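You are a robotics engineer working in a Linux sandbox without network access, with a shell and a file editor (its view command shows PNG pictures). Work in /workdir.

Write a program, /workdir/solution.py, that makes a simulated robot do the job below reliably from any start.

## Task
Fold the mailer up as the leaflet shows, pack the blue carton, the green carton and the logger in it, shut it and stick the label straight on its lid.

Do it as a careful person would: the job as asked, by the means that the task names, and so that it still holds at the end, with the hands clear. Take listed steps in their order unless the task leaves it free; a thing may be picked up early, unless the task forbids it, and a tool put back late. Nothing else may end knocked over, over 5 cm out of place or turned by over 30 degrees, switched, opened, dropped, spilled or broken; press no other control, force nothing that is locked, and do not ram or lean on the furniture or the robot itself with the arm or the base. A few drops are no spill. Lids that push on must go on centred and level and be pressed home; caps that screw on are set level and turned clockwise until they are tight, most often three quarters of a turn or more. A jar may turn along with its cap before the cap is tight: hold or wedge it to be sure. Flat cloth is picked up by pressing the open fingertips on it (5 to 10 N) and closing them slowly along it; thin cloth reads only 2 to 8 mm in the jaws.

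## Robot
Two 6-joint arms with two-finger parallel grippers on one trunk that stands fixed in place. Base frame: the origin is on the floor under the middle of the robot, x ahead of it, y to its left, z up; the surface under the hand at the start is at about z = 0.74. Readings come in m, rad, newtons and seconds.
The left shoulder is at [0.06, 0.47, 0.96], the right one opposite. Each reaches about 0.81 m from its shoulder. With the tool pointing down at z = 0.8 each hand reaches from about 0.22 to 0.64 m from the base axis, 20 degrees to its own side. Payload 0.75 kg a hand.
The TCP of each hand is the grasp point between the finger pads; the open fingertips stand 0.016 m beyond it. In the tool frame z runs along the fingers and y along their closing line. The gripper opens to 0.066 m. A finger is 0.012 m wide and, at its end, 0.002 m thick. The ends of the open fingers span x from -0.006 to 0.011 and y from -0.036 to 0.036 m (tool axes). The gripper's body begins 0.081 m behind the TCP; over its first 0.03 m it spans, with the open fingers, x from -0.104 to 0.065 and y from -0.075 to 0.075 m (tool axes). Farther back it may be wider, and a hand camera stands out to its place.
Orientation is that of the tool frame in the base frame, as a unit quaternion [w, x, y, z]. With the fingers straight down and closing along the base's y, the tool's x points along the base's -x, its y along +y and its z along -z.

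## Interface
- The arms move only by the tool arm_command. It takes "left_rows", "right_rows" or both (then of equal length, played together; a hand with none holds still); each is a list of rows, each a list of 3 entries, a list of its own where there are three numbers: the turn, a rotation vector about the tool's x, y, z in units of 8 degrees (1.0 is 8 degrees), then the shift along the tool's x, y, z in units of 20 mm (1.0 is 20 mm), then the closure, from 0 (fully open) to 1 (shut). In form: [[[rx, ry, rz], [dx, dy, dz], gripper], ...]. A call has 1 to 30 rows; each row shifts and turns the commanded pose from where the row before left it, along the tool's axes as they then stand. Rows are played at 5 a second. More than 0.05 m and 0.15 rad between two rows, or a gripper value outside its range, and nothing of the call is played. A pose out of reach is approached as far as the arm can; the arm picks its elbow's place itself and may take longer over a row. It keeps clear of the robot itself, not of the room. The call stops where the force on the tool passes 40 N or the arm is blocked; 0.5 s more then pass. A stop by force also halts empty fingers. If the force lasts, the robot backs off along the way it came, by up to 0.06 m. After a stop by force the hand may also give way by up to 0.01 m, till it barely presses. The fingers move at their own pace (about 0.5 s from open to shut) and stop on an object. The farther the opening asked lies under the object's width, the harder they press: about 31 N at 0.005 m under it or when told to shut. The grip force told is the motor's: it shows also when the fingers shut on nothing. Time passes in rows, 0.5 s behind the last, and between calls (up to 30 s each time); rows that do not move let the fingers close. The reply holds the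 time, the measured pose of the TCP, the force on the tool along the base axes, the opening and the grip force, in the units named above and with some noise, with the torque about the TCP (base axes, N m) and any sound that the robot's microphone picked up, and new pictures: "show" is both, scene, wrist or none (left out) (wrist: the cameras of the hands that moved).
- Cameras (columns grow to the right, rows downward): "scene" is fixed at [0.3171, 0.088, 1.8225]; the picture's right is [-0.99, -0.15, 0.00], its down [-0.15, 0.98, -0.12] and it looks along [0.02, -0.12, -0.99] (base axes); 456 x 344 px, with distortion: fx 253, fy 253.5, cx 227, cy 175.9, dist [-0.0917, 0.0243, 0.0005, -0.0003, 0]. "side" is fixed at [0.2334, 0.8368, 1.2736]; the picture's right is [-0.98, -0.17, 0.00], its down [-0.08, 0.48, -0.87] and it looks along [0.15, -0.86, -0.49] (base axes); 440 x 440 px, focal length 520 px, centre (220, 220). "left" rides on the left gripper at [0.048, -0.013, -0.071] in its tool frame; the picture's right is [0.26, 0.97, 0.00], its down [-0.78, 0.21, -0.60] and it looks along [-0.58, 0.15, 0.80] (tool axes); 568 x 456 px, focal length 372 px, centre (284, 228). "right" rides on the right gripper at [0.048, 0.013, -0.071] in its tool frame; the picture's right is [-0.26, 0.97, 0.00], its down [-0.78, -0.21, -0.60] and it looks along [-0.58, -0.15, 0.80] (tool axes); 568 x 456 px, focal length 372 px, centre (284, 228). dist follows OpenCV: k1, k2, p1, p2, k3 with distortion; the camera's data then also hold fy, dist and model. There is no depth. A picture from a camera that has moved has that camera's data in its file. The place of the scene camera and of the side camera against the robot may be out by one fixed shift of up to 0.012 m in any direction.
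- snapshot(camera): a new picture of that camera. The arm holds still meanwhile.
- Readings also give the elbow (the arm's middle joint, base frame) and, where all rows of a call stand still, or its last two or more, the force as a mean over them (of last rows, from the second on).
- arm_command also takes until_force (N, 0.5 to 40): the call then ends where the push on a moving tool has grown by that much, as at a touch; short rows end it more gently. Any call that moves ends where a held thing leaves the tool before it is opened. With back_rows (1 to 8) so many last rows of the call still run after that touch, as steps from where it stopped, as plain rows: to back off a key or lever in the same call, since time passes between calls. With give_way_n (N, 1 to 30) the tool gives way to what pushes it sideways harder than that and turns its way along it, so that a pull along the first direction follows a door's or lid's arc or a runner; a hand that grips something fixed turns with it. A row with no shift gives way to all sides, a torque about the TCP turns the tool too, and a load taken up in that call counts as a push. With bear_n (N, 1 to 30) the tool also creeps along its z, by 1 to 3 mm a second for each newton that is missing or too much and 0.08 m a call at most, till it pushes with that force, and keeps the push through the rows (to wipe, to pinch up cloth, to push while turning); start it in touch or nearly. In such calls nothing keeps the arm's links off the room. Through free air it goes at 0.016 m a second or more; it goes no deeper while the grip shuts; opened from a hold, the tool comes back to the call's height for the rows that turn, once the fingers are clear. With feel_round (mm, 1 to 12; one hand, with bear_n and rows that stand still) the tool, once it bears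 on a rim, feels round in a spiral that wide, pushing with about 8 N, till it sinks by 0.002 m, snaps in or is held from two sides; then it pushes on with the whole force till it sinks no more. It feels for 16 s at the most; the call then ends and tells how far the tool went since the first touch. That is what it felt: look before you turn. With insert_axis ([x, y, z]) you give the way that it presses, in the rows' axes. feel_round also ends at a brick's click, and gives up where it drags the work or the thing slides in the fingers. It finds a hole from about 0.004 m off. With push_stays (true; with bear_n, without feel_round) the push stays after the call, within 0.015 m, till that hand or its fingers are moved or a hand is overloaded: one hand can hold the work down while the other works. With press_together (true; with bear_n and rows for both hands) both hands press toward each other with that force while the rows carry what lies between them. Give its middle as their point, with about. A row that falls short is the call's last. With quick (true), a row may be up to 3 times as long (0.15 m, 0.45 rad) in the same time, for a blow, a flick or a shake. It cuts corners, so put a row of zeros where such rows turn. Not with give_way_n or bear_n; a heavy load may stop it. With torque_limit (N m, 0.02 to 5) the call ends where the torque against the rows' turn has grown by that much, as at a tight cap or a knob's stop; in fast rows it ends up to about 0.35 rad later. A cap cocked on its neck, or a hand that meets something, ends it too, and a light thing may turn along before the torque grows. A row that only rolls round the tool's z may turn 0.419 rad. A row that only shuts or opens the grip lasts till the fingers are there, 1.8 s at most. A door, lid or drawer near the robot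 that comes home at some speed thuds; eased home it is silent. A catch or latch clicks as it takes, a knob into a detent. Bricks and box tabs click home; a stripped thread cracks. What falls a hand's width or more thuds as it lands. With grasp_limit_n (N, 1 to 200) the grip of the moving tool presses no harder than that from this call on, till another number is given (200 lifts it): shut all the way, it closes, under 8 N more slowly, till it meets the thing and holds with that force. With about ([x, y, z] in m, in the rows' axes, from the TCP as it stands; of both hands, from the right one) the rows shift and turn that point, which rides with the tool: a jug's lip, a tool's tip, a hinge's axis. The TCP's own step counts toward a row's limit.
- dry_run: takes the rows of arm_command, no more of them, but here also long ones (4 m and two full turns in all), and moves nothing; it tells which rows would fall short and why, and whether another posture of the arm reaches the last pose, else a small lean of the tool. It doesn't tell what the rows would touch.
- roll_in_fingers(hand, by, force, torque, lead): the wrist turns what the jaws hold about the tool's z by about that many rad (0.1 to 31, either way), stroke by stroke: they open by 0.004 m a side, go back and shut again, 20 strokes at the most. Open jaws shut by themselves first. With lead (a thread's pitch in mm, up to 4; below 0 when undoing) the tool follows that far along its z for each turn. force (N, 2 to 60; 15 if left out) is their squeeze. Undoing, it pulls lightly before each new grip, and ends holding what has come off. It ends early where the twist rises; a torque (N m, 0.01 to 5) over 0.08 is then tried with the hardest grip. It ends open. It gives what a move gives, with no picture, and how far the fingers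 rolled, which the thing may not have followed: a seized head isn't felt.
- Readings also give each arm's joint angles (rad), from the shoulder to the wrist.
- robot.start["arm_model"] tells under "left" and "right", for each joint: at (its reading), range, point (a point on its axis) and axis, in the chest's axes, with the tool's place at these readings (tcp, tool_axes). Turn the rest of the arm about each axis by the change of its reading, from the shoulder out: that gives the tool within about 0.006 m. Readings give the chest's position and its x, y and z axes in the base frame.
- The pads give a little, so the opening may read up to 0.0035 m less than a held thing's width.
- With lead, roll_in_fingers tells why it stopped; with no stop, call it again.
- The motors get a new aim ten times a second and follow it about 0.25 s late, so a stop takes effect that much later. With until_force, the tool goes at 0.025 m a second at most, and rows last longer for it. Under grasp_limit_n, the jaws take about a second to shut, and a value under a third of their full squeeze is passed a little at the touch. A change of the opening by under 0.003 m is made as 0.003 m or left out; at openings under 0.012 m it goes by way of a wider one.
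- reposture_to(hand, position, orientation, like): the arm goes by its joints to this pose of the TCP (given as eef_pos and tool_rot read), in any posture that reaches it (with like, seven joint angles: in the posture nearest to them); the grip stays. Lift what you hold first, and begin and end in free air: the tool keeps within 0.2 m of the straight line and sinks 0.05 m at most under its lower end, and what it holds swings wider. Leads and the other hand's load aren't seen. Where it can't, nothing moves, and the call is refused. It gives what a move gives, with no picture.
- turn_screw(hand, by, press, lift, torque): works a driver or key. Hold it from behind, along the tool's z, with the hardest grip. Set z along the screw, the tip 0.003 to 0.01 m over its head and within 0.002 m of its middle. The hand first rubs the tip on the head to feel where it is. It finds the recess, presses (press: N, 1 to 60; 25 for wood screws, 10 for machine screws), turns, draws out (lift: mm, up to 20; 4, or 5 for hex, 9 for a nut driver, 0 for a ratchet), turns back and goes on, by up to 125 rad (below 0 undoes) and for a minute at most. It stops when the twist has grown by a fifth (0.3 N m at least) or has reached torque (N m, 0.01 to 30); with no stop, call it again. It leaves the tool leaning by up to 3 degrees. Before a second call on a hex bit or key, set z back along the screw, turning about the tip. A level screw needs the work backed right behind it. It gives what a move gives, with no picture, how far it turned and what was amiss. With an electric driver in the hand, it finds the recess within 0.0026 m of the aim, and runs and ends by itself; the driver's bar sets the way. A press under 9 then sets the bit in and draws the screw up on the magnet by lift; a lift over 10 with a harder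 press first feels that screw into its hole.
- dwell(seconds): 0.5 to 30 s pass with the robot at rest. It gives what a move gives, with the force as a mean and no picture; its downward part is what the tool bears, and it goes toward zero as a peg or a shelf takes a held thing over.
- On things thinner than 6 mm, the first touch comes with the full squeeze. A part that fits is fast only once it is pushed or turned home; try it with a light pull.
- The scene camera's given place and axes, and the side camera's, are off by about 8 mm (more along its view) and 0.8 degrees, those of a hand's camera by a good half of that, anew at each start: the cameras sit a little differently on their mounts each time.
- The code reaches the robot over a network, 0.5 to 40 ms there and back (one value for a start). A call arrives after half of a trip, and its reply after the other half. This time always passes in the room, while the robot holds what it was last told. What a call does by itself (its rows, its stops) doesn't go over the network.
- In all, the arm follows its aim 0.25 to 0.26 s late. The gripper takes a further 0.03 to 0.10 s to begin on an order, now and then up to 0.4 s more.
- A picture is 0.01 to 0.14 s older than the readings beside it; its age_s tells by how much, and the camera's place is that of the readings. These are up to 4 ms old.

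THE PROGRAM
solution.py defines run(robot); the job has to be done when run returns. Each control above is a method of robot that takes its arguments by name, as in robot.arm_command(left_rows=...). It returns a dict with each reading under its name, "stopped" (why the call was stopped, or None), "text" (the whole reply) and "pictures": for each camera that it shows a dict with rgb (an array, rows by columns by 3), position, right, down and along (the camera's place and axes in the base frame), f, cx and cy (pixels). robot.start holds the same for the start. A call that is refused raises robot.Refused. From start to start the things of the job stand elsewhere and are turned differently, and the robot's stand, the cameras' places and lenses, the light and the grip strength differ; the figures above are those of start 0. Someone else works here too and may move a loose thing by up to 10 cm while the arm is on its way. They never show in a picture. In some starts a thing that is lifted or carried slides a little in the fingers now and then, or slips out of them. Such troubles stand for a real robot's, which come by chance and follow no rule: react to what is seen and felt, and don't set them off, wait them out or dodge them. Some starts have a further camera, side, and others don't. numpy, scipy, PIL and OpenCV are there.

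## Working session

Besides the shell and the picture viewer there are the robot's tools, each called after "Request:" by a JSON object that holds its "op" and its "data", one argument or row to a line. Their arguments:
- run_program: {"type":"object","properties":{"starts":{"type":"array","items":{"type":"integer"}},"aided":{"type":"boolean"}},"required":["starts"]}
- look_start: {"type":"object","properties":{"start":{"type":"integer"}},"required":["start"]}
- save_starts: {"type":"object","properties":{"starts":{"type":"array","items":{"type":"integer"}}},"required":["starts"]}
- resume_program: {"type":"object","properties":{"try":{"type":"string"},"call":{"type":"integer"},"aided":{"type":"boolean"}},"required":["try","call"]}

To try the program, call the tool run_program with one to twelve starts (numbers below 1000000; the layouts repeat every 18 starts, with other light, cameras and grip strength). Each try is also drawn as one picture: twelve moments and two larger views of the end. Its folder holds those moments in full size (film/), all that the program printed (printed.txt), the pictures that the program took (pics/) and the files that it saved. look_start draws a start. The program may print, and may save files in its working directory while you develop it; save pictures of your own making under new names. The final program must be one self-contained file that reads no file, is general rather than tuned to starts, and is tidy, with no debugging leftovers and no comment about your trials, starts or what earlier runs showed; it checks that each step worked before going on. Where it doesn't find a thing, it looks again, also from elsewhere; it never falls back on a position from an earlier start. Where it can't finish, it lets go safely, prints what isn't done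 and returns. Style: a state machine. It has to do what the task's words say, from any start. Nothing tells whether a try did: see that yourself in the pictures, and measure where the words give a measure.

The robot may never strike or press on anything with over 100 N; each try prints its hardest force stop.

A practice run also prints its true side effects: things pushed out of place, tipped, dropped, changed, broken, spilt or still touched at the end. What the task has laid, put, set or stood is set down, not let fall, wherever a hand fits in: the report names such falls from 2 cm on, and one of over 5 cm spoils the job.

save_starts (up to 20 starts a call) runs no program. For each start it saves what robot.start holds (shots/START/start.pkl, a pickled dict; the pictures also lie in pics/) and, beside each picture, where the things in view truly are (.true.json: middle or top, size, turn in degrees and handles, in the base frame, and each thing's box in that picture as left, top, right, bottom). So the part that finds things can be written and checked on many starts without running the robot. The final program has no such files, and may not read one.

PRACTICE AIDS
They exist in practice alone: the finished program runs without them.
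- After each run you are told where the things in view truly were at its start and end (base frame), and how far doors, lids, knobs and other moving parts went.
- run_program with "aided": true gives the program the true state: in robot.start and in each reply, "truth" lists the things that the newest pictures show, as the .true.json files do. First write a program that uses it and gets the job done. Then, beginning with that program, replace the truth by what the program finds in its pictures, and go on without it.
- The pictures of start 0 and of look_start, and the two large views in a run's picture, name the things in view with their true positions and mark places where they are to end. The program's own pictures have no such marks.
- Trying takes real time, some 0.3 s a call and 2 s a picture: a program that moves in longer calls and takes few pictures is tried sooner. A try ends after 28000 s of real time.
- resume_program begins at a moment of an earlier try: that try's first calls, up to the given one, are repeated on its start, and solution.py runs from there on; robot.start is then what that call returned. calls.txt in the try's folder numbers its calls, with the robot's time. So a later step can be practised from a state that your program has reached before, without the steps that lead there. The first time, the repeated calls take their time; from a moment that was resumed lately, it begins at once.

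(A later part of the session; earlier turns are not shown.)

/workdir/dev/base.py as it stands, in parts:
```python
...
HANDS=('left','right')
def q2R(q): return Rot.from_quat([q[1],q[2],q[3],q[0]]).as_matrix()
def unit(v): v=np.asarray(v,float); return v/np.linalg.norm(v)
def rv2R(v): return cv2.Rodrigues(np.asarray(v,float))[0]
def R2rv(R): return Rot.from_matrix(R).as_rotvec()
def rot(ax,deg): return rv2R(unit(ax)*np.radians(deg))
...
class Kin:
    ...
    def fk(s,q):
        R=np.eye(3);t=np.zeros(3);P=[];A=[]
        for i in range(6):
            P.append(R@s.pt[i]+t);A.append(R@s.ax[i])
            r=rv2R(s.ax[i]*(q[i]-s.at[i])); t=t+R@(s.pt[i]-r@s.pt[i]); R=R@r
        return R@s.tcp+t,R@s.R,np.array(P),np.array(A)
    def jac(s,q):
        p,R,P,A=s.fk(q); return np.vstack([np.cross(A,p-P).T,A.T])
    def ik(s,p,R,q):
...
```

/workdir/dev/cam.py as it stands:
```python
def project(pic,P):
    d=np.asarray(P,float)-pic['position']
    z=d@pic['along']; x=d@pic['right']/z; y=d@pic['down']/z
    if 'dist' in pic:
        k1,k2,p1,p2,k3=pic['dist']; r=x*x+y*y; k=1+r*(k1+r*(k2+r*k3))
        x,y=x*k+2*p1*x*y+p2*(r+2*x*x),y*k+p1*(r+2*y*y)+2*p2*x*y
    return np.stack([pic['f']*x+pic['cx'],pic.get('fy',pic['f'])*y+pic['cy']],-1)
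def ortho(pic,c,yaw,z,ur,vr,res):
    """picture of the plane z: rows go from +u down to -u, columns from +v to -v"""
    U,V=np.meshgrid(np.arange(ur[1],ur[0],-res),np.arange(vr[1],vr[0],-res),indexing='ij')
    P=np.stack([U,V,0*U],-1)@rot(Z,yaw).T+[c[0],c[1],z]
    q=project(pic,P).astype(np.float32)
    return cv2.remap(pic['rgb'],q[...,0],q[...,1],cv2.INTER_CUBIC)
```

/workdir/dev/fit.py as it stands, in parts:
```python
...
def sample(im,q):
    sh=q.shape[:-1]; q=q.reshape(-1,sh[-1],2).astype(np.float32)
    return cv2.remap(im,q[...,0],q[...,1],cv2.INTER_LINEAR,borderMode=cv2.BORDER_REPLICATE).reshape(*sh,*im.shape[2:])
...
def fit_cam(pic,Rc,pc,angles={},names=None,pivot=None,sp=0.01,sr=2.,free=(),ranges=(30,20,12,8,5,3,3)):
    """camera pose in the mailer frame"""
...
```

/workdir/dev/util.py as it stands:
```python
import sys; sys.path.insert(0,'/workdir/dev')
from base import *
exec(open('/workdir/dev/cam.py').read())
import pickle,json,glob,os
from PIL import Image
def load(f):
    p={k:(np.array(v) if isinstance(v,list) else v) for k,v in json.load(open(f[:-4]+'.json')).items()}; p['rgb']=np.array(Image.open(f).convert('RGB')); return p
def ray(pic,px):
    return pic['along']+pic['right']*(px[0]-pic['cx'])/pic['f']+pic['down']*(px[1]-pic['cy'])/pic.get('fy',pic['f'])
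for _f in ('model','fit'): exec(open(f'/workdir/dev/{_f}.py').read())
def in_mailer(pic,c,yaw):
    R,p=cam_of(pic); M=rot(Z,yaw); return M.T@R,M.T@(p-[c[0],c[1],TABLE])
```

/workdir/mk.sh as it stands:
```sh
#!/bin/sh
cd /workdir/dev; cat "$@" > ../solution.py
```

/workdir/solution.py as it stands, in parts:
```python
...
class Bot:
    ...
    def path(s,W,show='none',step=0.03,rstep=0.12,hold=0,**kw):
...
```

```bash
cd /workdir; cat > dev/cal.py <<'EOF'
def mount(h):
    s=1 if h=='left' else -1
    al=unit([-0.578,s*0.153,0.8016]); ri=unit(np.cross(al,Z)); ri=ri*np.sign(ri[1]); return np.column_stack([ri,np.cross(al,ri),al]),np.array([0.048,-s*0.0127,-0.072])
def _tips():
    out=[]
    for s in (-1,1):
        a,b,c,d=np.array([[7.5,34,16],[-2.9,34,16],[-13.5,36.9,-14],[13.2,49.6,-14]])*[1,s,1]/1000
        for A,B,n in ((d,a+[0,s*0.0012,0],14),(a,b,8),(b,c,14)):
            out.append((A+(B-A)*np.linspace(0.12,0.88,n)[:,None],np.tile((B-A)*s,(n,1))))
    return np.vstack([o[0] for o in out]),np.vstack([o[1] for o in out])
TIPS=_tips()
def find_tips(h,pics):
    from scipy.optimize import least_squares
    pic=pics[0]; E=cv2.GaussianBlur(np.max([p['rgb'][...,1] for p in pics],0).astype(np.float32),(0,0),0.8); L=np.log(E+30)
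    Rm,pm=mount(h); Q,D=TIPS
    def proj(t):
        q=pix(pic,(Q-pm-t)@Rm); d=pix(pic,(Q+D*1e-3-pm-t)@Rm)-q; n=np.stack([-d[:,1],d[:,0]],1); return q,n/np.linalg.norm(n,axis=1,keepdims=True)
    G=np.array(np.meshgrid(*[np.arange(-15,15.1,1.5)]*3)).reshape(3,-1).T/1000
    n=proj(np.zeros(3))[1]; q=pix(pic,(Q[None]-pm-G[:,None])@Rm)
    t=G[np.clip(sample(L,q+4*n)-sample(L,q-4*n),-0.4,0.4).mean(1).argmax()]
    for rng in (10,6,3):
        q,n=proj(t); s=np.arange(-rng,rng+.1,0.25); S=q[:,None]+n[:,None]*s[:,None]; g=sample(E,S+n[:,None])-sample(E,S-n[:,None])
        tg=q+n*s[g.argmax(1)][:,None]; ok=g.max(1)>10
        f=least_squares(lambda t:((proj(t)[0]-tg)*n).sum(1)*ok,t,loss='soft_l1',x_scale=0.001); t=f.x
    return t,tg[ok],n[ok],Q[ok],np.sqrt(np.mean(f.fun**2))
EOF
sed -i "s/('model','fit')/('model','fit','cal')/" dev/util.py
cat > dev/t9.py <<'EOF'
from util import *
from scipy.optimize import least_squares
np.set_printoptions(linewidth=200,suppress=True,precision=2)
for s,c,yaw in ((17,(0.34,0.048),0),(5,(0.283,0.015),0),(7,(0.339,-0.003),8)):
    st,D=pickle.load(open(f'runs/006_start{s}/cal.pkl','rb')); M=rot(Z,yaw); c3=np.array([*c,TABLE])
    for h in HANDS:
        K=Kin(st,h); V=[]; Rm,pm=mount(h)
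        pics=[r['pictures'][h] for hh,p,R,r in D if hh==h and r.get('pictures')]
        t,tg,tn,tQ,rms=find_tips(h,pics)
        for hh,p,R,r in D:
            if hh!=h or not r.get('pictures'): continue
            pic=r['pictures'][h]; qm,_=K.ik(np.array(r[h+'_eef_pos']),q2R(r[h+'_tool_rot']),np.array(r[h+'_joint angles'])[K.idx])
            R0,p0=in_mailer(pic,c,yaw); F=fit_cam(pic,R0,p0,ranges=(45,30,20,12,8,5,3,3)); F=fit_cam(pic,F['R'],F['p'],sp=0.03,sr=6,ranges=(4,3))
            V.append((qm,M@F['R'],M@F['p']+c3,np.linalg.cholesky(np.linalg.inv(F['cov']/4+np.diag([1e-8]*3+[1e-7]*3))).T))
        def errs(x):
            w=rv2R(x[9:12]); o=[]
            for q,Rc,pc,_ in V:
                p,R,_,_=K.fk(q+x[:6]); Rt=Rc@(w@Rm).T; o.append(np.r_[pc-Rt@(pm+x[6:9])-p,R2rv(Rt@R.T)])
            return np.array(o)
        def res(x):
            return np.r_[(errs(x)/[.001,.001,.001,.005,.005,.005]).ravel(),x[:6]/0.03,x[6:9]/0.005,x[9:]/0.008,((pix(pics[0],(tQ-pm-x[6:9])@rv2R(x[9:])@Rm)-tg)*tn).sum(1)/2]
        x=least_squares(res,np.r_[np.zeros(6),t,0,0,0],loss='soft_l1',x_scale=0.001).x; e=errs(x)
        print(s,h,'tips',t*1000,round(rms,2),'dq',np.degrees(x[:6]),'mount',x[6:9]*1000,np.degrees(x[9:]))
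        print('   pos sd',e[:,:3].std(0)*1000,'max',abs(e[:,:3]).max(0)*1000,'rot sd',np.degrees(e[:,3:].std(0)))
        if s==5:
          for (q,_,_,_),ee in zip(V,e): print('      ',q,ee[:3]*1000,np.degrees(np.linalg.solve(K.jac(q),ee)))
EOF
time python3 dev/t9.py
```

```text
17 left tips [ 0.22 -0.63  7.56] 0.36 dq [ 2.08  0.41 -0.25 -4.27 -1.67  0.49] mount [-0.17  0.49  7.06] [0.6  0.47 0.3 ]
   pos sd [0.82 0.79 1.05] max [1.82 2.01 1.68] rot sd [0.18 0.13 0.14]
17 right tips [-8.78  2.25  5.83] 0.45 dq [-1.03  0.95 -0.85  1.85  1.86  2.14] mount [-8.33  2.31  6.12] [ 0.08 -0.4  -0.04]
   pos sd [2.49 0.78 0.79] max [7.92 1.45 1.78] rot sd [0.23 0.7  0.1 ]
5 left tips [-4.49 -4.81  5.91] 0.25 dq [ 0.09  0.23 -0.04  0.16 -0.45  0.27] mount [-3.92 -3.88  5.92] [ 0.49 -0.39  0.26]
   pos sd [0.87 0.73 0.91] max [2.55 1.56 1.57] rot sd [0.18 0.33 0.1 ]
       [0.68 0.77 1.11 0.52 1.3  1.15] [-2.55 -1.02 -0.68] [ 0.43 -0.63  1.15 -0.37 -1.14  0.03]
       [0.82 0.76 1.08 0.05 1.35 0.18] [-0.02  0.63 -1.31] [ 0.09 -0.58  1.3  -0.34 -1.39  0.14]
       [0.82 0.57 1.57 0.96 1.09 0.27] [-0.1   0.62  1.19] [-0.1  -0.05 -0.08 -0.01  0.41 -0.05]
       [ 0.72  0.79  0.93  0.72  1.47 -0.04] [ 0.24 -0.08  1.57] [-0.05  0.25 -0.69  0.09  0.63  0.32]
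       [0.82 0.52 1.47 0.32 1.1  0.42] [0.04 0.5  0.01] [-0.05 -0.19  0.34  0.08 -0.34 -0.2 ]
       [ 0.62  0.17  1.91  0.6   0.69 -0.06] [-0.32 -1.56 -0.57] [ 0.41  0.15 -0.24 -0.84 -0.14  0.92]
       [0.82 0.64 1.25 0.16 1.37 0.6 ] [0.74 0.81 0.98] [-0.23 -0.1   0.01  0.27  0.1  -0.26]
       [ 0.78  0.22  2.13  1.06  0.58 -0.26] [ 0.7  -0.25 -0.59] [-0.06  0.21 -0.21 -0.19  0.1   0.07]
       [0.83 0.2  1.84 0.41 0.91 0.59] [-0.1  -0.32 -0.76] [ 0.05  0.1   0.02  0.01 -0.11  0.1 ]
       [0.72 0.47 1.64 0.5  1.15 0.35] [0.19 0.01 0.18] [-0.05 -0.04  0.05  0.09 -0.06  0.07]
5 right tips [-2.41  3.55  1.87] 1.03 dq [ 0.41  0.38 -0.17 -1.32 -0.04  1.07] mount [-2.42  2.47  1.57] [-0.22  0.19 -0.65]
   pos sd [1.15 0.94 1.34] max [2.69 1.54 3.5 ] rot sd [0.26 0.42 0.21]
       [0.9  0.4  1.69 0.41 0.97 0.59] [0.21 0.21 0.15] [-0.01  0.04 -0.11 -0.02  0.08  0.08]
       [0.72 0.39 1.72 0.59 0.69 0.7 ] [-1.56  0.16 -2.12] [ 0.33 -0.16  0.74 -0.06 -1.1  -0.36]
       [ 0.81  0.26  1.81  0.65  0.99 -0.28] [-1.13 -0.36 -0.26] [ 0.09 -0.28  0.51  0.2  -0.47  0.05]
       [0.92 0.35 1.95 0.96 0.51 0.72] [ 0.15  1.28 -0.16] [ 0.13  0.13 -0.14  0.12 -0.22 -0.06]
       [0.9  0.6  1.25 0.38 1.6  1.16] [0.38 0.93 0.43] [-0.    0.28 -0.52  0.09  0.36  0.32]
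       [ 0.81  0.21  2.17  1.13  0.46 -0.17] [-0.51  1.54 -0.62] [ 0.34  0.19 -0.3  -0.78 -0.2   0.78]
       [0.87 0.33 1.81 0.24 1.14 0.63] [-0.26 -1.13  0.29] [-0.33 -0.2   0.34  0.56 -0.08 -0.64]
       [ 1.03  0.61  1.23 -0.    1.23  1.58] [ 2.69 -1.1   3.5 ] [-0.75 -0.08 -0.56  1.22  0.67 -0.52]
       [0.98 0.38 1.62 0.32 0.99 0.53] [ 0.54  0.8  -0.55] [ 0.13  0.15 -0.17 -0.37 -0.13  0.51]
       [0.68 0.69 1.11 0.79 1.24 0.98] [-1.19 -0.87 -0.34] [-0.02 -0.52  1.1   0.35 -0.65 -0.87]
7 left tips [-0.45 -1.52 -2.96] 0.37 dq [-0.82 -0.27  0.64  2.7  -0.83 -0.5 ] mount [-0.18 -1.37 -2.75] [-0.01 -0.19  0.13]
   pos sd [1.13 1.03 0.61] max [1.73 1.65 1.06] rot sd [0.23 0.21 0.18]
7 right tips [  5.21   3.72 -11.65] 0.98 dq [ 0.13  0.25 -0.03  0.49 -0.53  2.19] mount [  5.6    3.29 -11.19] [-0.53 -0.37  0.32]
   pos sd [1.36 1.03 1.01] max [2.96 2.74 2.6 ] rot sd [0.19 0.26 0.24]
real	0m4.417s
user	0m4.495s
sys	0m0.132s
```

```bash
cd /workdir; cat > dev/t10.py <<'EOF'
from util import *
from scipy.optimize import least_squares
np.set_printoptions(linewidth=200,suppress=True,precision=1)
for s in (17,5,7):
    st,D=pickle.load(open(f'runs/006_start{s}/cal.pkl','rb'))
    for h in HANDS:
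        K=Kin(st,h); Q=[];C=[];Js=[];Gs=[];Ps=[]
        for hh,p,R,r in D:
            if hh!=h: continue
            qj=np.array(r[h+'_joint angles'])[K.idx]; qm,_=K.ik(np.array(r[h+'_eef_pos']),q2R(r[h+'_tool_rot']),qj); qc,_=K.ik(p,R,qj)
            pp,RR,P,A=K.fk(qm); com=P[4]+(pp-P[4])*0.4
            g=[sum(m*np.cross(A[j],c-P[j])[2] for k,m,c in ((1,0.8,(P[1]+P[2]*2)/3),(2,0.75,(P[2]+P[4])/2),(5,0.9,com-RR[:,0]*0.01)) if k>=j)*9.81 for j in range(6)]
            Q.append(qm);C.append(qc);Js.append(K.jac(qm));Gs.append(g);Ps.append(p-[0.3,0,0.9])
        Q,C,Js,Gs,Ps=map(np.array,(Q,C,Js,Gs,Ps)); Ji=np.linalg.inv(Js)
        def pred(x):
            off=np.einsum('nij,nj->ni',Ji,np.c_[x[:3]+np.cross(x[3:6],Ps),np.tile(x[3:6],(len(Q),1))])
            c=C+off-Gs*x[12:18]; f=x[6:12]
            return np.clip(Q[:-1],c[1:]-f,c[1:]+f)
        def res(x): return np.r_[(np.einsum('nij,nj->ni',Js[1:],pred(x)-Q[1:])*[1,1,1,.3,.3,.3]).ravel()*1000,x[12:]*100,x[:6]*50]
        x=least_squares(res,np.r_[np.zeros(6),[.003,.012,.008,.004,.004,.004],np.zeros(6)],loss='soft_l1',x_scale=0.001).x
        e=res(x)[:-12].reshape(-1,6)
        big=np.arange(1,60)%6==0
        print(s,h,'off',x[:6]*1000,'f',x[6:12]*1000,'g',x[12:]*1000,'sd',e[~big].std(0),'big',e[big].std(0))
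EOF
time python3 dev/t10.py
```

```text
17 left off [  3.4  -1.6   3.5  -2.8 -11.3   1.4] f [ 2.1 12.3  6.4  2.4  3.1  2.7] g [-0.   1.5  2.6  7.2  6.8 -0.3] sd [0.7 0.6 0.9 0.7 0.8 0.7] big [1.5 1.  2.  1.2 1.3 1. ]
17 right off [ 0.5  0.9  7.4 16.9 -6.1 -2.6] f [ 1.9 12.5  7.8  3.5  3.2  2.6] g [-0.   2.   1.   4.2  7.7  2. ] sd [0.6 0.5 0.7 0.9 0.7 0.7] big [0.8 0.4 0.6 0.6 0.9 1. ]
5 left off [  3.6  -0.4   5.4  -3.6 -18.5   1.8] f [ 1.4 14.5  6.6  3.1  3.6  2.9] g [ 0.   2.5  2.3  8.2 -6.1  0.2] sd [0.9 0.6 1.1 0.7 1.  0.7] big [1.  0.9 1.  1.7 1.1 1.6]
5 right off [ 1.6  1.9  6.5 11.8 -7.7 -0.2] f [ 2.2 12.2  6.6  2.4  3.2  1.5] g [ 0.   1.5  1.9  1.8 -1.9 -1.2] sd [0.9 0.6 0.8 0.7 0.7 0.8] big [1.4 1.2 1.3 1.1 1.2 1.1]
7 left off [  2.8  -0.4   5.5  -3.8 -13.9  -0.1] f [ 1.5 14.6  7.1  3.2  3.7  2.5] g [0.  2.2 1.5 3.5 6.9 1. ] sd [0.7 0.6 1.1 0.6 0.8 0.8] big [1.4 0.7 2.9 0.7 1.8 1.2]
7 right off [  1.    1.8  11.1  19.  -12.1   0.9] f [ 1.9 13.4  6.1  2.5  3.2  3.5] g [-0.   2.8  1.5  9.1 -1.2  4.2] sd [0.8 0.7 1.  0.6 0.7 0.8] big [0.8 1.4 2.8 1.3 1.4 1.1]
real	0m0.829s
user	0m0.975s
sys	0m0.052s
```

```bash
cd /workdir
cat > dev/p1_base.py <<'EOF'
import cv2
import numpy as np
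from scipy.optimize import least_squares
from scipy.spatial.transform import Rotation

HANDS = ('left', 'right')
SIDE = {'left': 1, 'right': -1}
OTHER = {'left': 'right', 'right': 'left'}
X, Y, Z = np.eye(3)
DOWN = np.diag([-1.0, 1.0, -1.0])
TABLE = 0.74
CARD = 0.0028
OPEN = 0.066


class Trouble(Exception):
    """A step did not work and cannot be mended."""


# ---------------------------------------------------------------- geometry

def unit(v):
    v = np.asarray(v, float)
    return v / np.linalg.norm(v)


def from_rotvec(v):
    return cv2.Rodrigues(np.asarray(v, float))[0]


def to_rotvec(R):
    return Rotation.from_matrix(R).as_rotvec()


def from_quat(q):
    return Rotation.from_quat([q[1], q[2], q[3], q[0]]).as_matrix()


def rot(axis, degrees):
    return from_rotvec(unit(axis) * np.radians(degrees))


def frame(z, y):
    """Tool orientation with the fingers along z and the closing line as near to y as it can be."""
    z = unit(z)
    y = unit(np.asarray(y, float) - z * np.dot(y, z))
    return np.column_stack([np.cross(y, z), y, z])


def wrap(degrees, period=360.0):
    return (degrees + period / 2) % period - period / 2


def mm(*values):
    return np.array(values, float) / 1000


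# ---------------------------------------------------------------- the blank

def make_blank():
    """Each panel's parent, a point and the axis of its crease, and its outline on the flat blank.

    The mailer's frame has u toward the lid, v to the left and its origin under the middle of the floor.
    """
    def mirrored(half):
        return half + [(u, -v) for u, v in reversed(half)]

    panels = {
        'floor': (None, (0, 0), (0, 1), mirrored([(-54, 95.8), (54, 95.8)])),
        'front': ('floor', (-54, 0), (0, 1),
                  mirrored([(-54, 92.4), (-108.8, 92.4), (-108.8, 12), (-101, 8.5), (-98, 3)])),
        'back': ('floor', (54, 0), (0, -1), mirrored([(54, 92.4), (108.9, 92.4)])),
        'lid': ('back', (108.9, 0), (0, -1), mirrored([(108.9, 84.4), (214.3, 84.4)])),
        'tuck': ('lid', (214.3, 0), (0, -1),
                 mirrored([(214.3, 80), (240, 80), (249, 78), (256, 73), (261, 66), (263, 58)]))}
    ear = [(56.8, 92.4), (56.8, 138), (61, 142), (91, 142), (105.3, 118), (107, 92.4)]
    wing = [(112, 84.4), (114, 93), (121, 104), (137, 119), (156.5, 130), (191, 130), (207, 84.4)]
    inner = [(51, 157.4), (48.5, 210.6), (38, 210.6), (36.5, 213.4), (20, 213.4), (18.5, 210.6)]
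    for side, s in SIDE.items():
        for name, parent, v, outline in (
                ('back ear', 'back', 92.4, ear),
                ('front ear', 'front', 92.4, [(-u, v) for u, v in ear]),
                ('wing', 'lid', 84.4, wing),
                ('outer', 'floor', 95.8, [(-55, 95.8), (55, 95.8), (55, 150.8), (-55, 150.8)]),
                ('top', side + ' outer', 150.8, [(-51, 150.8), (51, 150.8), (51, 157.4), (-51, 157.4)]),
                ('inner', side + ' top', 157.4, inner + [(-u, v) for u, v in reversed(inner)])):
            panels[side + ' ' + name] = (parent, (0, s * v), (s, 0), [(u, s * v) for u, v in outline])
    half = CARD * 500
    return {name: (parent, mm(*point, half), np.array([*axis, 0.0]), np.array([mm(u, v, half) for u, v in outline]))
            for name, (parent, point, axis, outline) in panels.items()}


BLANK = make_blank()


def panel_poses(angles):
    """Turn and shift that take each panel from the flat blank to its place, for crease angles in degrees."""
    poses = {'floor': (np.eye(3), np.zeros(3))}
    for name, (parent, point, axis, _) in BLANK.items():
        if parent:
            R, t = poses[parent]
            fold = from_rotvec(axis * np.radians(angles.get(name, 0.0)))
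            poses[name] = (R @ fold, t + R @ (point - fold @ point))
    return poses


def outline_samples(outline, step=0.005):
    """Points along an outline, and its counter-clockwise direction at each."""
    ahead = np.roll(outline, -1, 0)
    sense = np.sign(np.cross(outline, ahead)[:, 2].sum())
    points, directions = [], []
    for a, b in zip(outline, ahead):
        count = max(1, round(np.linalg.norm(b - a) / step))
        points += [a + (b - a) * (i + 0.5) / count for i in range(count)]
        directions += [unit(b - a) * sense] * count
    return np.array(points), np.array(directions)


SAMPLES = {name: outline_samples(panel[3]) for name, panel in BLANK.items()}


EOF
cat > dev/p2_arm.py <<'EOF'
# ---------------------------------------------------------------- the arms

JOINTS = [0, 1, 3, 4, 5, 6]
FRICTION = np.array([1.9, 12.8, 6.7, 2.8, 3.3, 2.7]) / 1000    # rad by which a joint trails its command
SAG = np.array([0.0, 2.0, 1.8, 5.0, 3.0, 1.0]) / 1000          # rad for each N m of the arm's weight


class Arm:
    """Kinematics of one arm, its calibration, and an estimate of the command that it holds."""

    def __init__(self, start, hand):
        model, chest = start['arm_model'][hand], np.array(start['chest position'])
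        self.hand = hand
        self.at = np.array(model['at'])[JOINTS]
        self.range = np.array(model['range'])[JOINTS]
        self.points = np.array(model['point'])[JOINTS] + chest
        self.axes = np.array([unit(model['axis'][i]) for i in JOINTS])
        self.tcp = np.array(model['tcp']) + chest
        self.tool = Rotation.from_matrix(np.array(model['tool_axes']).T).as_matrix()
        self.offset = np.zeros(6)
        along = unit([-0.578, SIDE[hand] * 0.153, 0.8016])
        right = unit(np.cross(along, Z))
        self.mount = (np.column_stack([right, np.cross(along, right), along]), mm(48, -SIDE[hand] * 12.7, -72))
        self.read(start)
        self.command = self.q + self.sag(self.q)
        self.aim = self.q.copy()
        self.opening = self.width

    def chain(self, q):
        R, t, points, axes = np.eye(3), np.zeros(3), [], []
        for point, axis, angle in zip(self.points, self.axes, q - self.at):
            points.append(R @ point + t)
            axes.append(R @ axis)
            turn = from_rotvec(axis * angle)
            t = t + R @ (point - turn @ point)
            R = R @ turn
        return R @ self.tcp + t, R @ self.tool, np.array(points), np.array(axes)

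    def solve(self, p, R, q):
        """Joint angles near q that give the pose, and by how much they miss it."""
        for _ in range(60):
            p0, R0, points, axes = self.chain(q)
            error = np.r_[p - p0, 0.2 * to_rotvec(R @ R0.T)]
            if np.linalg.norm(error) < 2e-5:
                break
            J = np.vstack([np.cross(axes, p0 - points).T, 0.2 * axes.T])
            step = J.T @ np.linalg.solve(J @ J.T + 1e-5 * np.eye(6), error)
            q = np.clip(q + step * min(1.0, 0.3 / np.abs(step).max()), self.range[:, 0], self.range[:, 1])
        return q, np.linalg.norm(error)

    def sag(self, q):
        p, R, points, axes = self.chain(q)
        weights = ((1, 7.8, (points[1] + 2 * points[2]) / 3), (2, 7.4, (points[2] + points[4]) / 2),
                   (5, 8.8, 0.6 * points[4] + 0.4 * p - 0.01 * R[:, 0]))
        return SAG * sum(w * np.cross(axes, c - points)[:, 2] * (np.arange(6) <= last) for last, w, c in weights)

    def read(self, reply):
        hand = self.hand
        self.q = self.solve(np.array(reply[hand + '_eef_pos']), from_quat(reply[hand + '_tool_rot']),
                            np.array(reply[hand + '_joint angles'])[JOINTS])[0]
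        self.width = reply[hand + '_gripper_width']
        self.force = np.array(reply[hand + '_wrist_force'])

    def pose(self):
        """Where the tool truly is."""
        return self.chain(self.q + self.offset)[:2]

    def aimed(self):
        """Where the tool was last sent."""
        return self.chain(self.aim + self.offset)[:2]

    def camera(self):
        p, R = self.pose()
        return R @ self.mount[0], p + R @ self.mount[1]

    def settle(self, before):
        """After a move through free air, the joints' friction tells where the command must lie."""
        sag = self.sag(self.q)
        lag = np.clip(self.command - sag - self.q, -FRICTION, FRICTION)
        sliding = (np.abs(self.q - before) > 0.002) & (np.abs(self.lag) > 0.9 * FRICTION)
        self.command = self.q + sag + np.where(sliding, 0.3 * lag + 0.7 * self.lag, lag)
        self.aim = self.q.copy()

    def rows(self, poses):
        """Rows that take the true tool through the poses, led ahead by the joints' friction and sag."""
        q, rows = self.aim, []
        self.lag = np.clip(self.command - self.sag(q) - q, -FRICTION, FRICTION)
        p0, R0 = self.chain(self.command)[:2]
        plan = []
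        for p, R, opening in poses:
            goal, miss = self.solve(p, R, q + self.offset)
            if miss > 0.002:
                raise Trouble(f'the {self.hand} hand cannot reach {np.round(p, 3)}')
            goal = goal - self.offset
            self.lag = np.clip(self.lag + (goal - q) * FRICTION / 0.0008, -FRICTION, FRICTION)
            q = goal
            command = q + self.lag + self.sag(q)
            p1, R1 = self.chain(command)[:2]
            rows.append([(to_rotvec(R0.T @ R1) / np.radians(8)).tolist(), (R0.T @ (p1 - p0) / 0.02).tolist(),
                         float(np.clip(1 - opening / OPEN, 0, 1))])
            plan.append((q, command))
            p0, R0 = p1, R1
        return rows, plan


class Body:
    """Both arms and the cameras."""

    def __init__(self, robot):
        self.robot = robot
        self.arms = {hand: Arm(robot.start, hand) for hand in HANDS}
        self.fixed = {name: camera_pose(picture) for name, picture in robot.start['pictures'].items()
                      if name not in HANDS}
        self.reply = robot.start

    def take(self, reply):
        self.reply = reply
        for arm in self.arms.values():
            arm.read(reply)

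    def move(self, ways, step=0.025, turn=0.11, touching=False, rest=0, **options):
        """Take the hands through their waypoints (position, orientation, opening; None keeps one), in step."""
        poses = {hand: [] for hand in ways}
        now = {hand: (*self.arms[hand].aimed(), self.arms[hand].opening) for hand in ways}
        for k in range(max(len(way) for way in ways.values())):
            goal = {hand: [a if b is None else b for a, b in zip(now[hand], way[min(k, len(way) - 1)])]
                    for hand, way in ways.items()}
            turns = {hand: to_rotvec(goal[hand][1] @ now[hand][1].T) for hand in ways}
            count = max(1, *(int(np.ceil(max(np.linalg.norm(goal[hand][0] - now[hand][0]) / step,
                                             np.linalg.norm(turns[hand]) / turn) - 0.1)) for hand in ways))
            for hand in ways:
                (p0, R0, w0), (p1, _, w1) = now[hand], goal[hand]
                poses[hand] += [(p0 + (p1 - p0) * f, from_rotvec(turns[hand] * f) @ R0, w0 + (w1 - w0) * f)
                                for f in np.arange(1, count + 1) / count]
            now = goal
        plans = {hand: self.arms[hand].rows(poses[hand] + poses[hand][-1:] * rest) for hand in ways}
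        total = len(next(iter(plans.values()))[0])
        for first in range(0, total, 30):
            last = min(first + 30, total)
            before = {hand: self.arms[hand].q for hand in ways}
            self.take(self.robot.arm_command(**{hand + '_rows': plans[hand][0][first:last] for hand in ways},
                                             show='none', **options))
            cut = self.reply['stopped'] or 'out of reach' in self.reply['text']
            for hand in ways:
                arm = self.arms[hand]
                arm.aim, arm.command = plans[hand][1][last - 1]
                arm.opening = now[hand][2]
                if cut:
                    arm.aim, arm.command = arm.q.copy(), arm.q + arm.sag(arm.q)
                elif not touching and last == total:
                    arm.settle(before[hand])
            if cut:
                return False
        return True

    def look(self, name):
        """A new picture, with the camera's calibrated pose."""
        picture = prepare(self.robot.snapshot(camera=name)['pictures'][name])
        picture['name'] = name
        if name in HANDS:
            picture['q'] = self.arms[name].q
        picture['pose'] = self.arms[name].camera() if name in HANDS else self.fixed[name]
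        return picture


EOF
cat > dev/p3_see.py <<'EOF'
# ---------------------------------------------------------------- seeing

def camera_pose(picture):
    return np.column_stack([picture['right'], picture['down'], picture['along']]), np.array(picture['position'], float)


def project(picture, pose, points):
    """Pixels of points, for a camera whose axes and place are given in the points' frame."""
    local = (points - pose[1]) @ pose[0]
    depth = np.maximum(local[..., 2], 0.01)
    x, y = local[..., 0] / depth, local[..., 1] / depth
    if 'dist' in picture:
        k1, k2, p1, p2, k3 = picture['dist']
        r = np.minimum(x * x + y * y, 2.0)
        k = 1 + r * (k1 + r * (k2 + r * k3))
        x, y = x * k + 2 * p1 * x * y + p2 * (r + 2 * x * x), y * k + p1 * (r + 2 * y * y) + 2 * p2 * x * y
    return np.stack([picture['f'] * x + picture['cx'], picture.get('fy', picture['f']) * y + picture['cy']], -1) - 0.5


def sample(image, pixels, outside=None):
    shape = pixels.shape[:-1]
    grid = pixels.reshape(-1, shape[-1], 2).astype(np.float32)
    border = dict(borderMode=cv2.BORDER_REPLICATE) if outside is None else dict(borderValue=outside)
    return cv2.remap(image, grid[..., 0], grid[..., 1], cv2.INTER_LINEAR, **border).reshape(*shape, *image.shape[2:])


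def prepare(picture):
    """Add the smoothed colours and the masks of the card and of the table top."""
    smooth = cv2.GaussianBlur(picture['rgb'].astype(np.float32), (0, 0), 0.8)
    r, g, b = cv2.split(smooth)
    greenish = (g - r) / (g + r + 8)
    card = (greenish > 0.14) & (b > 0.5 * g) & (b < 1.15 * g)
    table = (g > 70) & (g > 0.93 * r) & (greenish < 0.14) & (b < 0.85 * g)
    return dict(picture, smooth=smooth, red=r, card=card.astype(np.float32), table=table.astype(np.float32))


def seen_from(place, pose):
    """A camera's pose in the frame of a thing that lies on the table at place = (x, y, yaw)."""
    R = rot(Z, place[2])
    return R.T @ pose[0], R.T @ (pose[1] - [place[0], place[1], TABLE])


def nudged(pose, shift, degrees):
    return from_rotvec(np.radians(degrees)) @ pose[0], pose[1] + shift


def silhouette(picture, pose, angles, names):
    """Outline points of the named panels that should show against the background, with pixels and normals."""
    poses = panel_poses(angles)
    height, width = picture['red'].shape
    mask = np.zeros((height, width), np.uint8)
    for name, (R, t) in poses.items():
        outline = BLANK[name][3] @ R.T + t
        if ((outline - pose[1]) @ pose[0][:, 2]).min() > 0.012:
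            cv2.fillPoly(mask, [np.round(project(picture, pose, outline) * 8).astype(np.int32)], 1, shift=3)
    found, pixels, normals = [], [], []
    for name in names:
        R, t = poses[name]
        flat, direction = SAMPLES[name]
        points = flat @ R.T + t
        pixel = project(picture, pose, points)
        along, outward, upward = (project(picture, pose, points + 1e-4 * d @ R.T) - pixel
                                  for d in (direction, np.cross(direction, Z), Z))
        normal = along[:, ::-1] * [-1, 1] / (np.linalg.norm(along, axis=1, keepdims=True) + 1e-12)
        normal *= np.sign((normal * outward).sum(1, keepdims=True))
        flat = flat + Z * CARD / 2 * np.sign((normal * upward).sum(1, keepdims=True))
        pixel = project(picture, pose, flat @ R.T + t)
        keep = (pixel > 3).all(1) & (pixel < [width - 4, height - 4]).all(1)
        keep &= (points - pose[1]) @ pose[0][:, 2] > 0.03
        keep &= sample(mask, pixel[:, None] + normal[:, None] * np.array([[2.5], [5], [9]])).max(1) == 0
        found.append((name, flat[keep]))
        pixels.append(pixel[keep])
        normals.append(normal[keep])
    return found, np.vstack(pixels), np.vstack(normals)


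def find_edges(picture, pixels, normals, reach):
    """Distance along each normal to the step from card to table, and whether there is one."""
    offsets = np.arange(-reach - 8, reach + 8.1, 0.5)
    lines = pixels[:, None] + normals[:, None] * offsets[:, None]
    red, card, table = (sample(picture[key], lines) for key in ('red', 'card', 'table'))
    k = np.arange(16, len(offsets) - 16)
    rise = (red[:, k + 2] - red[:, k - 2]) / (red[:, k + 2] + red[:, k - 2] + 200)
    inside = np.maximum.reduce([card[:, k - 6], card[:, k - 11], card[:, k - 16]]) > 0.5
    score = rise * (inside & (table[:, k + 6] > 0.5) & (rise > 0.03)) * (1 - 0.5 * (offsets[k] / (reach + 1)) ** 2)
    i, j = np.arange(len(pixels)), np.clip(score.argmax(1), 1, len(k) - 2)
    a, b, c = rise[i, j - 1], rise[i, j], rise[i, j + 1]
    return offsets[k][j] + 0.5 * np.clip(0.5 * (a - c) / np.minimum(a - 2 * b + c, -1e-6), -1, 1), score[i, j] > 0


def fit_outline(pictures, model, size, reaches, names=tuple(BLANK), extra=None, x=None):
    """Fit the mailer's outline to the pictures.

    model(x) gives the cameras' poses in the mailer's frame and the crease angles; x is in units of its
    own expected spread. Returns x, its covariance and the number of matching edge points in each picture.
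    """
    x = np.zeros(size) if x is None else x
    for reach in reaches:
        poses, angles = model(x)
        matches = []
        for picture, pose in zip(pictures, poses):
            found, pixels, normals = silhouette(picture, pose, angles, names)
            shift, good = find_edges(picture, pixels, normals, reach) if len(pixels) else (np.zeros(0), np.zeros(0, bool))
            matches.append((found, (pixels + normals * shift[:, None])[good], normals[good], good))

        def misfit(x):
            poses, angles = model(x)
            panels = panel_poses(angles)
            out = []
            for picture, pose, (found, targets, normals, good) in zip(pictures, poses, matches):
                points = np.vstack([flat @ panels[name][0].T + panels[name][1] for name, flat in found])[good]
                out.append(((project(picture, pose, points) - targets) * normals).sum(1))
            return np.concatenate(out + ([extra(x)] if extra else []))

        r = misfit(x)
        J = np.stack([(misfit(x + 1e-3 * e) - r) / 1e-3 for e in np.eye(size)], 1)
        step = np.zeros(size)
        for scale in (reach, reach / 2, reach / 3, reach / 4):
            weight = 1 / (1 + ((r + J @ step) / scale) ** 2) ** 2 / max(2.0, reach / 2) ** 2
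            H = J.T @ (J * weight[:, None]) + np.eye(size)
            step = -np.linalg.solve(H, J.T @ (weight * r) + x)
        x = x + step
    parts = np.split(np.abs(r + J @ step) < 1.5, np.cumsum([len(match[1]) for match in matches]))
    return x, np.linalg.inv(H), [int(part.sum()) for part in parts[:len(pictures)]]


def find_flat_blank(picture):
    """Place of the flat blank in a picture from above, and the share of it that shows."""
    step = 0.004
    xs, ys = np.arange(-0.1, 0.8, step), np.arange(-0.55, 0.55, step)
    pixels = project(picture, picture['pose'], np.stack(np.meshgrid(xs, ys, [TABLE + CARD], indexing='ij'), -1)[:, :, 0])
    evidence = sample(picture['card'] - picture['table'], pixels, 0)
    best = (-np.inf, None, 0)
    for yaw in range(-60, 61, 3):
        shape = np.zeros((141, 141), np.uint8)
        for panel in BLANK.values():
            cv2.fillPoly(shape, [np.round(((panel[3] @ rot(Z, yaw).T)[:, 1::-1] / step + 70) * 8).astype(np.int32)], 1, shift=3)
        score = cv2.matchTemplate(evidence, (2.0 * shape - cv2.dilate(shape, np.ones((11, 11)))).astype(np.float32), cv2.TM_CCORR)
        i, j = np.unravel_index(score.argmax(), score.shape)
        if score[i, j] > best[0]:
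            best = (score[i, j], np.array([xs[i + 70], ys[j + 70], yaw]), (evidence[i:i + 141, j:j + 141][shape > 0] > 0).mean())
    return best[1], best[2]


def align_camera(picture, place):
    """Pose of an uncalibrated camera in the frame of the flat blank, and the number of edge points that match."""
    pose = seen_from(place, picture['pose'])
    found, _, normals = silhouette(picture, pose, {}, tuple(BLANK))
    if len(normals) < 20:
        return pose, 0
    points = np.vstack([flat for _, flat in found])
    turns = np.stack(np.meshgrid(*[np.arange(-6, 6.1, 1.0)] * 2, np.arange(-6, 6.1, 2.0)), -1).reshape(-1, 3) @ pose[0].T
    pixels = np.array([project(picture, nudged(pose, 0, turn), points) for turn in turns])
    evidence = picture['card'] - picture['table']
    score = sum(sample(evidence, pixels - d * normals, 0) - sample(evidence, pixels + d * normals, 0) for d in (4, 9))
    pose = nudged(pose, 0, turns[score.sum(1).argmax()])
    x, _, counts = fit_outline([picture], lambda x: ([nudged(pose, x[:3] * 0.015, x[3:] * 3)], {}), 6, (20, 14, 9, 5, 3))
    return nudged(pose, x[:3] * 0.015, x[3:] * 3), counts[0]


def fingertip_outline():
    points, directions = [], []
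    for s in (-1, 1):
        a, b, c, d = np.array([mm(7.5, 34, 16), mm(-2.9, 34, 16), mm(-13.5, 36.9, -14), mm(13.2, 49.6, -14)]) * [1, s, 1]
        for start, end, count in ((d, a + mm(0, s * 1.2, 0), 14), (a, b, 8), (b, c, 14)):
            points.append(start + (end - start) * np.linspace(0.12, 0.88, count)[:, None])
            directions.append(np.tile((end - start) * s, (count, 1)))
    return np.vstack(points), np.vstack(directions)


def find_fingertips(arm, pictures):
    """The open fingers stay dark in all pictures: their outline tells how the camera sits on the hand."""
    picture = pictures[0]
    bright = np.max([p['smooth'][..., 1] for p in pictures], 0)
    R, p = arm.mount
    points, directions = fingertip_outline()

    def outline(shift):
        pixels = project(picture, (R, p + shift), points)
        along = project(picture, (R, p + shift), points + 1e-3 * directions) - pixels
        return pixels, along[:, ::-1] * [-1, 1] / np.linalg.norm(along, axis=1, keepdims=True)

    shifts = np.stack(np.meshgrid(*[np.arange(-0.0165, 0.017, 0.0015)] * 3), -1).reshape(-1, 3)
    pixels, normals = project(picture, (R, p), points - shifts[:, None]), outline(0)[1]
    level = np.log(bright + 30)
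    shift = shifts[np.clip(sample(level, pixels + 4 * normals) - sample(level, pixels - 4 * normals), -0.4, 0.4).mean(1).argmax()]
    for reach in (10, 6, 3):
        pixels, normals = outline(shift)
        offsets = np.arange(-reach, reach + 0.1, 0.25)
        lines = pixels[:, None] + normals[:, None] * offsets[:, None]
        rise = sample(bright, lines + normals[:, None]) - sample(bright, lines - normals[:, None])
        targets, normals = pixels + normals * offsets[rise.argmax(1)][:, None], normals * (rise.max(1, keepdims=True) > 10)
        shift = least_squares(lambda s: ((outline(s)[0] - targets) * normals).sum(1), shift, loss='soft_l1', x_scale=0.001).x
    return shift, lambda mount: ((project(picture, mount, points) - targets) * normals).sum(1)


def calibrate(body, pictures, place):
    """Joint offsets, camera mounts and the blank's place, from pictures of the flat blank."""
    aligned = [(picture, *align_camera(picture, place)) for picture in pictures]
    aligned = [(picture, pose) for picture, pose, count in aligned if count > 60]
    if any(sum(picture['name'] == hand for picture, _ in aligned) < 3 for hand in HANDS):
        return None
    tips = {hand: find_fingertips(body.arms[hand], [p for p in pictures if p['name'] == hand]) for hand in HANDS}
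    joint_spread = np.radians([1.2, 0.6, 0.6, 2.5, 1.5, 2.0])

    def unpack(x):
        arms = {}
        for hand, part in zip(HANDS, (x[3:15], x[15:27])):
            arms[hand] = (part[:6] * joint_spread, nudged(body.arms[hand].mount, part[6:9] * 0.006, part[9:] * 0.4))
        return place + x[:3] * [0.02, 0.02, 3], arms

    def misfit(x):
        where, arms = unpack(x)
        out = [x] + [tips[hand][1](arms[hand][1]) / 2 for hand in HANDS]
        for picture, seen in aligned:
            if picture['name'] in HANDS:
                offset, mount = arms[picture['name']]
                p, R = body.arms[picture['name']].chain(picture['q'] + offset)[:2]
                pose, spread = seen_from(where, (R @ mount[0], p + R @ mount[1])), (0.001, 0.001, 0.004)
            else:
                pose, spread = seen_from(where, picture['pose']), (0.01, 0.01, 0.02)
            turn = seen[0] @ pose[0].T
            out += [(pose[1] - turn.T @ seen[1]) / spread[0] / 1.5, (pose[1] - seen[1]) / spread[1] / 1.5, to_rotvec(turn) / spread[2]]
        return np.concatenate(out)

    x = np.zeros(27)
    x[9:12], x[21:24] = (tips[hand][0] / 0.006 for hand in HANDS)
    x = least_squares(misfit, x, max_nfev=10).x
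    where, arms = unpack(least_squares(misfit, x, loss='soft_l1', max_nfev=20).x)
    for hand in HANDS:
        body.arms[hand].offset, body.arms[hand].mount = arms[hand]
    for picture, _ in aligned:
        if picture['name'] not in HANDS:
            def model(x):
                return [seen_from(where, nudged(picture['pose'], x[:3] * 0.008, x[3:] * 0.8))], {}
            x = fit_outline([picture], model, 6, (10, 6, 4, 3, 3))[0]
            body.fixed[picture['name']] = nudged(picture['pose'], x[:3] * 0.008, x[3:] * 0.8)
    return where


def fit_mailer(pictures, place, angles, free=(), reaches=(14, 9, 5, 3, 3), names=tuple(BLANK), spread=(0.008, 0.008, 3), slack=10.0):
    """Refine the mailer's place and the free crease angles; also their spreads and the matching edge points."""
    count = len(free)

    def unpack(x):
        return place + x[:3] * spread, {**angles, **{name: angles.get(name, 0.0) + slack * d for name, d in zip(free, x[3:])}}

    def model(x):
        where, folded = unpack(x)
        return [seen_from(where, nudged(picture['pose'], part[:3] * 0.001, part[3:] * (0.25 if picture['name'] in HANDS else 0.03)))
                for picture, part in zip(pictures, x[3 + count:].reshape(-1, 6))], folded

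    x, covariance, counts = fit_outline(pictures, model, 3 + count + 6 * len(pictures), reaches, names)
    return (*unpack(x), dict(zip(free, slack * np.sqrt(np.diag(covariance)[3:]))), counts)


EOF
cat > dev/devjob.py <<'EOF'
import pickle, time
np.set_printoptions(linewidth=200,suppress=True,precision=1)
class Spy:
    """dev: records truth and pictures"""
    def __init__(s,robot): s.rb=robot; s.start=robot.start; s.Refused=robot.Refused; s.n=0; s.truth={}; s.fresh=set(); s.note(robot.start)
    def note(s,r):
        for t in r.get('truth') or []: s.truth[t['name']]=t; s.fresh.add(t['name'])
        if 'text' in r:
            for l in r['text'].split('\n'):
                if ': [' not in l and not l.startswith(('time_s','left_gr','right_gr','left_hand','taken')) and l.strip() and 'picture' not in l: print('   >',s.n,l[:200])
        return r
    def __getattr__(s,k):
        f=getattr(s.rb,k)
        def g(**kw):
            s.n+=1; return s.note(f(**kw))
        return g
def short(n): return n.replace('mailer ','').replace('right ','R').replace('left ','L').replace(' wall','').replace('wall ','').replace('lid wing','wing').replace('front ear','fear').replace('back ear','bear').replace(' flap','')
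def report(spy,tag=''):
    m=spy.truth.get('mailer')
    if m: print(f'[{spy.n}]',tag,' '.join(f"{short(k)}={v['now']:.0f}" for k,v in sorted(spy.truth.items()) if 'now' in v and k in spy.fresh and abs(v['now'])>0.5),'|',m['centre'],m['yaw']+90,'tilt',m['tilt'])
    spy.fresh=set()
EOF
cat > dev/e5.py <<'EOF'
def PARK(h): return (np.array([0.27,SIDE[h]*0.36,1.02]),DOWN,OPEN)
def view_pose(arm,target,dist,lean,pitch,roll):
    s=SIDE[arm.hand]; R=rot(X,-s*lean)@rot(Y,pitch)@DOWN@rot(Z,-s*roll)
    look=R@arm.mount[0]@unit([0,-0.2,1])
    return target-look*dist-R@arm.mount[1],R,OPEN
def survey(b):
    b.move({h:[(b.arms[h].pose()[0]*[1,1,0]+[0,0,1.02],None,None),PARK(h)] for h in HANDS})
    pics=[b.look(n) for n in b.fixed]
    place,share=find_flat_blank(pics[0]); print('coarse',place*[1000,1000,1],share)
    for h in HANDS:
        s=SIDE[h]; M=rot(Z,place[2]); c=np.array([*place[:2],TABLE])
        for u,v,dist,lean,pitch,roll in ((60,90,0.30,0,0,0),(30,110,0.24,10,20,35),(70,60,0.27,35,-10,-30),(40,60,0.25,45,25,0),(20,100,0.22,20,10,-60)):
            t=c+M@mm(u,s*v,0)
            for k in range(10):
                W=view_pose(b.arms[h],t+[0,s*0.02*k,0],dist,lean,pitch,roll); q,miss=b.arms[h].solve(W[0],W[1],b.arms[h].q)
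                if miss<1e-3 and q[2]>0.7: break
            b.move({h:[W]}); pics.append(b.look(h))
        b.move({h:[PARK(h)]})
    t=time.time(); place=calibrate(b,pics,place); print('place',place*[1000,1000,1],time.time()-t)
    for h in HANDS: print(h,np.degrees(b.arms[h].offset),b.arms[h].mount[1]*1000)
    return place,pics
def run(robot):
    spy=Spy(robot); b=Body(spy); place,pics=survey(b); report(spy)
    print('CAL=',repr(([[a.offset.tolist(),a.mount[0].tolist(),a.mount[1].tolist()] for a in b.arms.values()],{k:[v[0].tolist(),v[1].tolist()] for k,v in b.fixed.items()},place.tolist())),file=open('cal.txt','w'))
    c=np.array([*place[:2],TABLE]); rng=np.random.default_rng(0)
    for h in HANDS:
        s=SIDE[h]; p=c+[-0.03,s*0.15,0.07]
        for k in range(6):
            R=rot(X,-s*rng.uniform(0,30))@DOWN if k%3==0 else R
            p=p+rng.normal(0,0.008,3); b.move({h:[(p,R,None)]}); e=(b.arms[h].pose()[0]-p)*1000
            if k%2==0:
                pl,_,_,cn=fit_mailer([b.look(h)],place,{}); print(h,e,'seen',(pl-place)*[1000,1000,1],cn)
            else: print(h,e)
        b.move({h:[PARK(h)]})
EOF
./mk.sh p1_base.py p2_arm.py p3_see.py devjob.py e5.py
cat > dev/t11.py <<'EOF'
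import sys,pickle,json; sys.path.insert(0,'/workdir')
from solution import *
for s in range(18):
    st=pickle.load(open(f'shots/{s}/start.pkl','rb')); p=prepare(st['pictures']['scene']); p['pose']=camera_pose(p); p['name']='scene'
    m=json.load(open(f'shots/{s}/pics/000_scene.true.json'))['things']; m=[t for t in m if t['name']=='mailer']
    pl,sh=find_flat_blank(p); print(s,pl*[1000,1000,1],round(sh,2),m and (m[0]['centre'],m[0]['yaw']+90))
EOF
time python3 dev/t11.py
```

```text
0 [312. -38. -24.] 0.73 ([0.334, -0.028, 0.741], -24.0)
1 [336.  14. -39.] 0.85 ([0.327, 0.029, 0.741], -38.0)
2 [344.  66.  -3.] 0.85 ([0.353, 0.07, 0.741], -2.0)
3 [372. -22. -27.] 0.96 ([0.365, -0.015, 0.741], -27.0)
4 [316. -50. -36.] 0.83 ([0.324, -0.04, 0.741], -36.0)
5 [292.   6.   0.] 0.82 ([0.283, 0.015, 0.741], 0.0)
6 [332.  66.   0.] 0.78 ([0.331, 0.071, 0.741], 0.0)
7 [324. -26.   9.] 0.68 ([0.339, -0.003, 0.741], 8.0)
8 [256.  38. -30.] 0.69 ([0.273, 0.053, 0.741], -31.0)
9 [380.  18. -12.] 0.76 ([0.372, 0.025, 0.741], -12.0)
10 [264.  30.  15.] 0.81 ([0.258, 0.022, 0.741], 15.0)
11 [328.  -6. -18.] 0.57 ([0.32, -0.01, 0.741], -17.0)
12 [328. 110.   0.] 0.85 ([0.333, 0.111, 0.741], 1.0)
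13 [376.  22.  33.] 0.95 ([0.385, 0.016, 0.741], 34.0)
14 [340.  14.  21.] 0.67 ([0.339, 0.022, 0.741], 21.0)
15 [288. -30.  15.] 0.89 ([0.28, -0.017, 0.741], 16.0)
16 [316. -30. -12.] 0.62 ([0.319, -0.008, 0.741], -12.0)
17 [332.  70.   0.] 0.74 ([0.34, 0.048, 0.741], 0.0)
real	0m1.889s
user	0m1.890s
sys	0m0.094s
```

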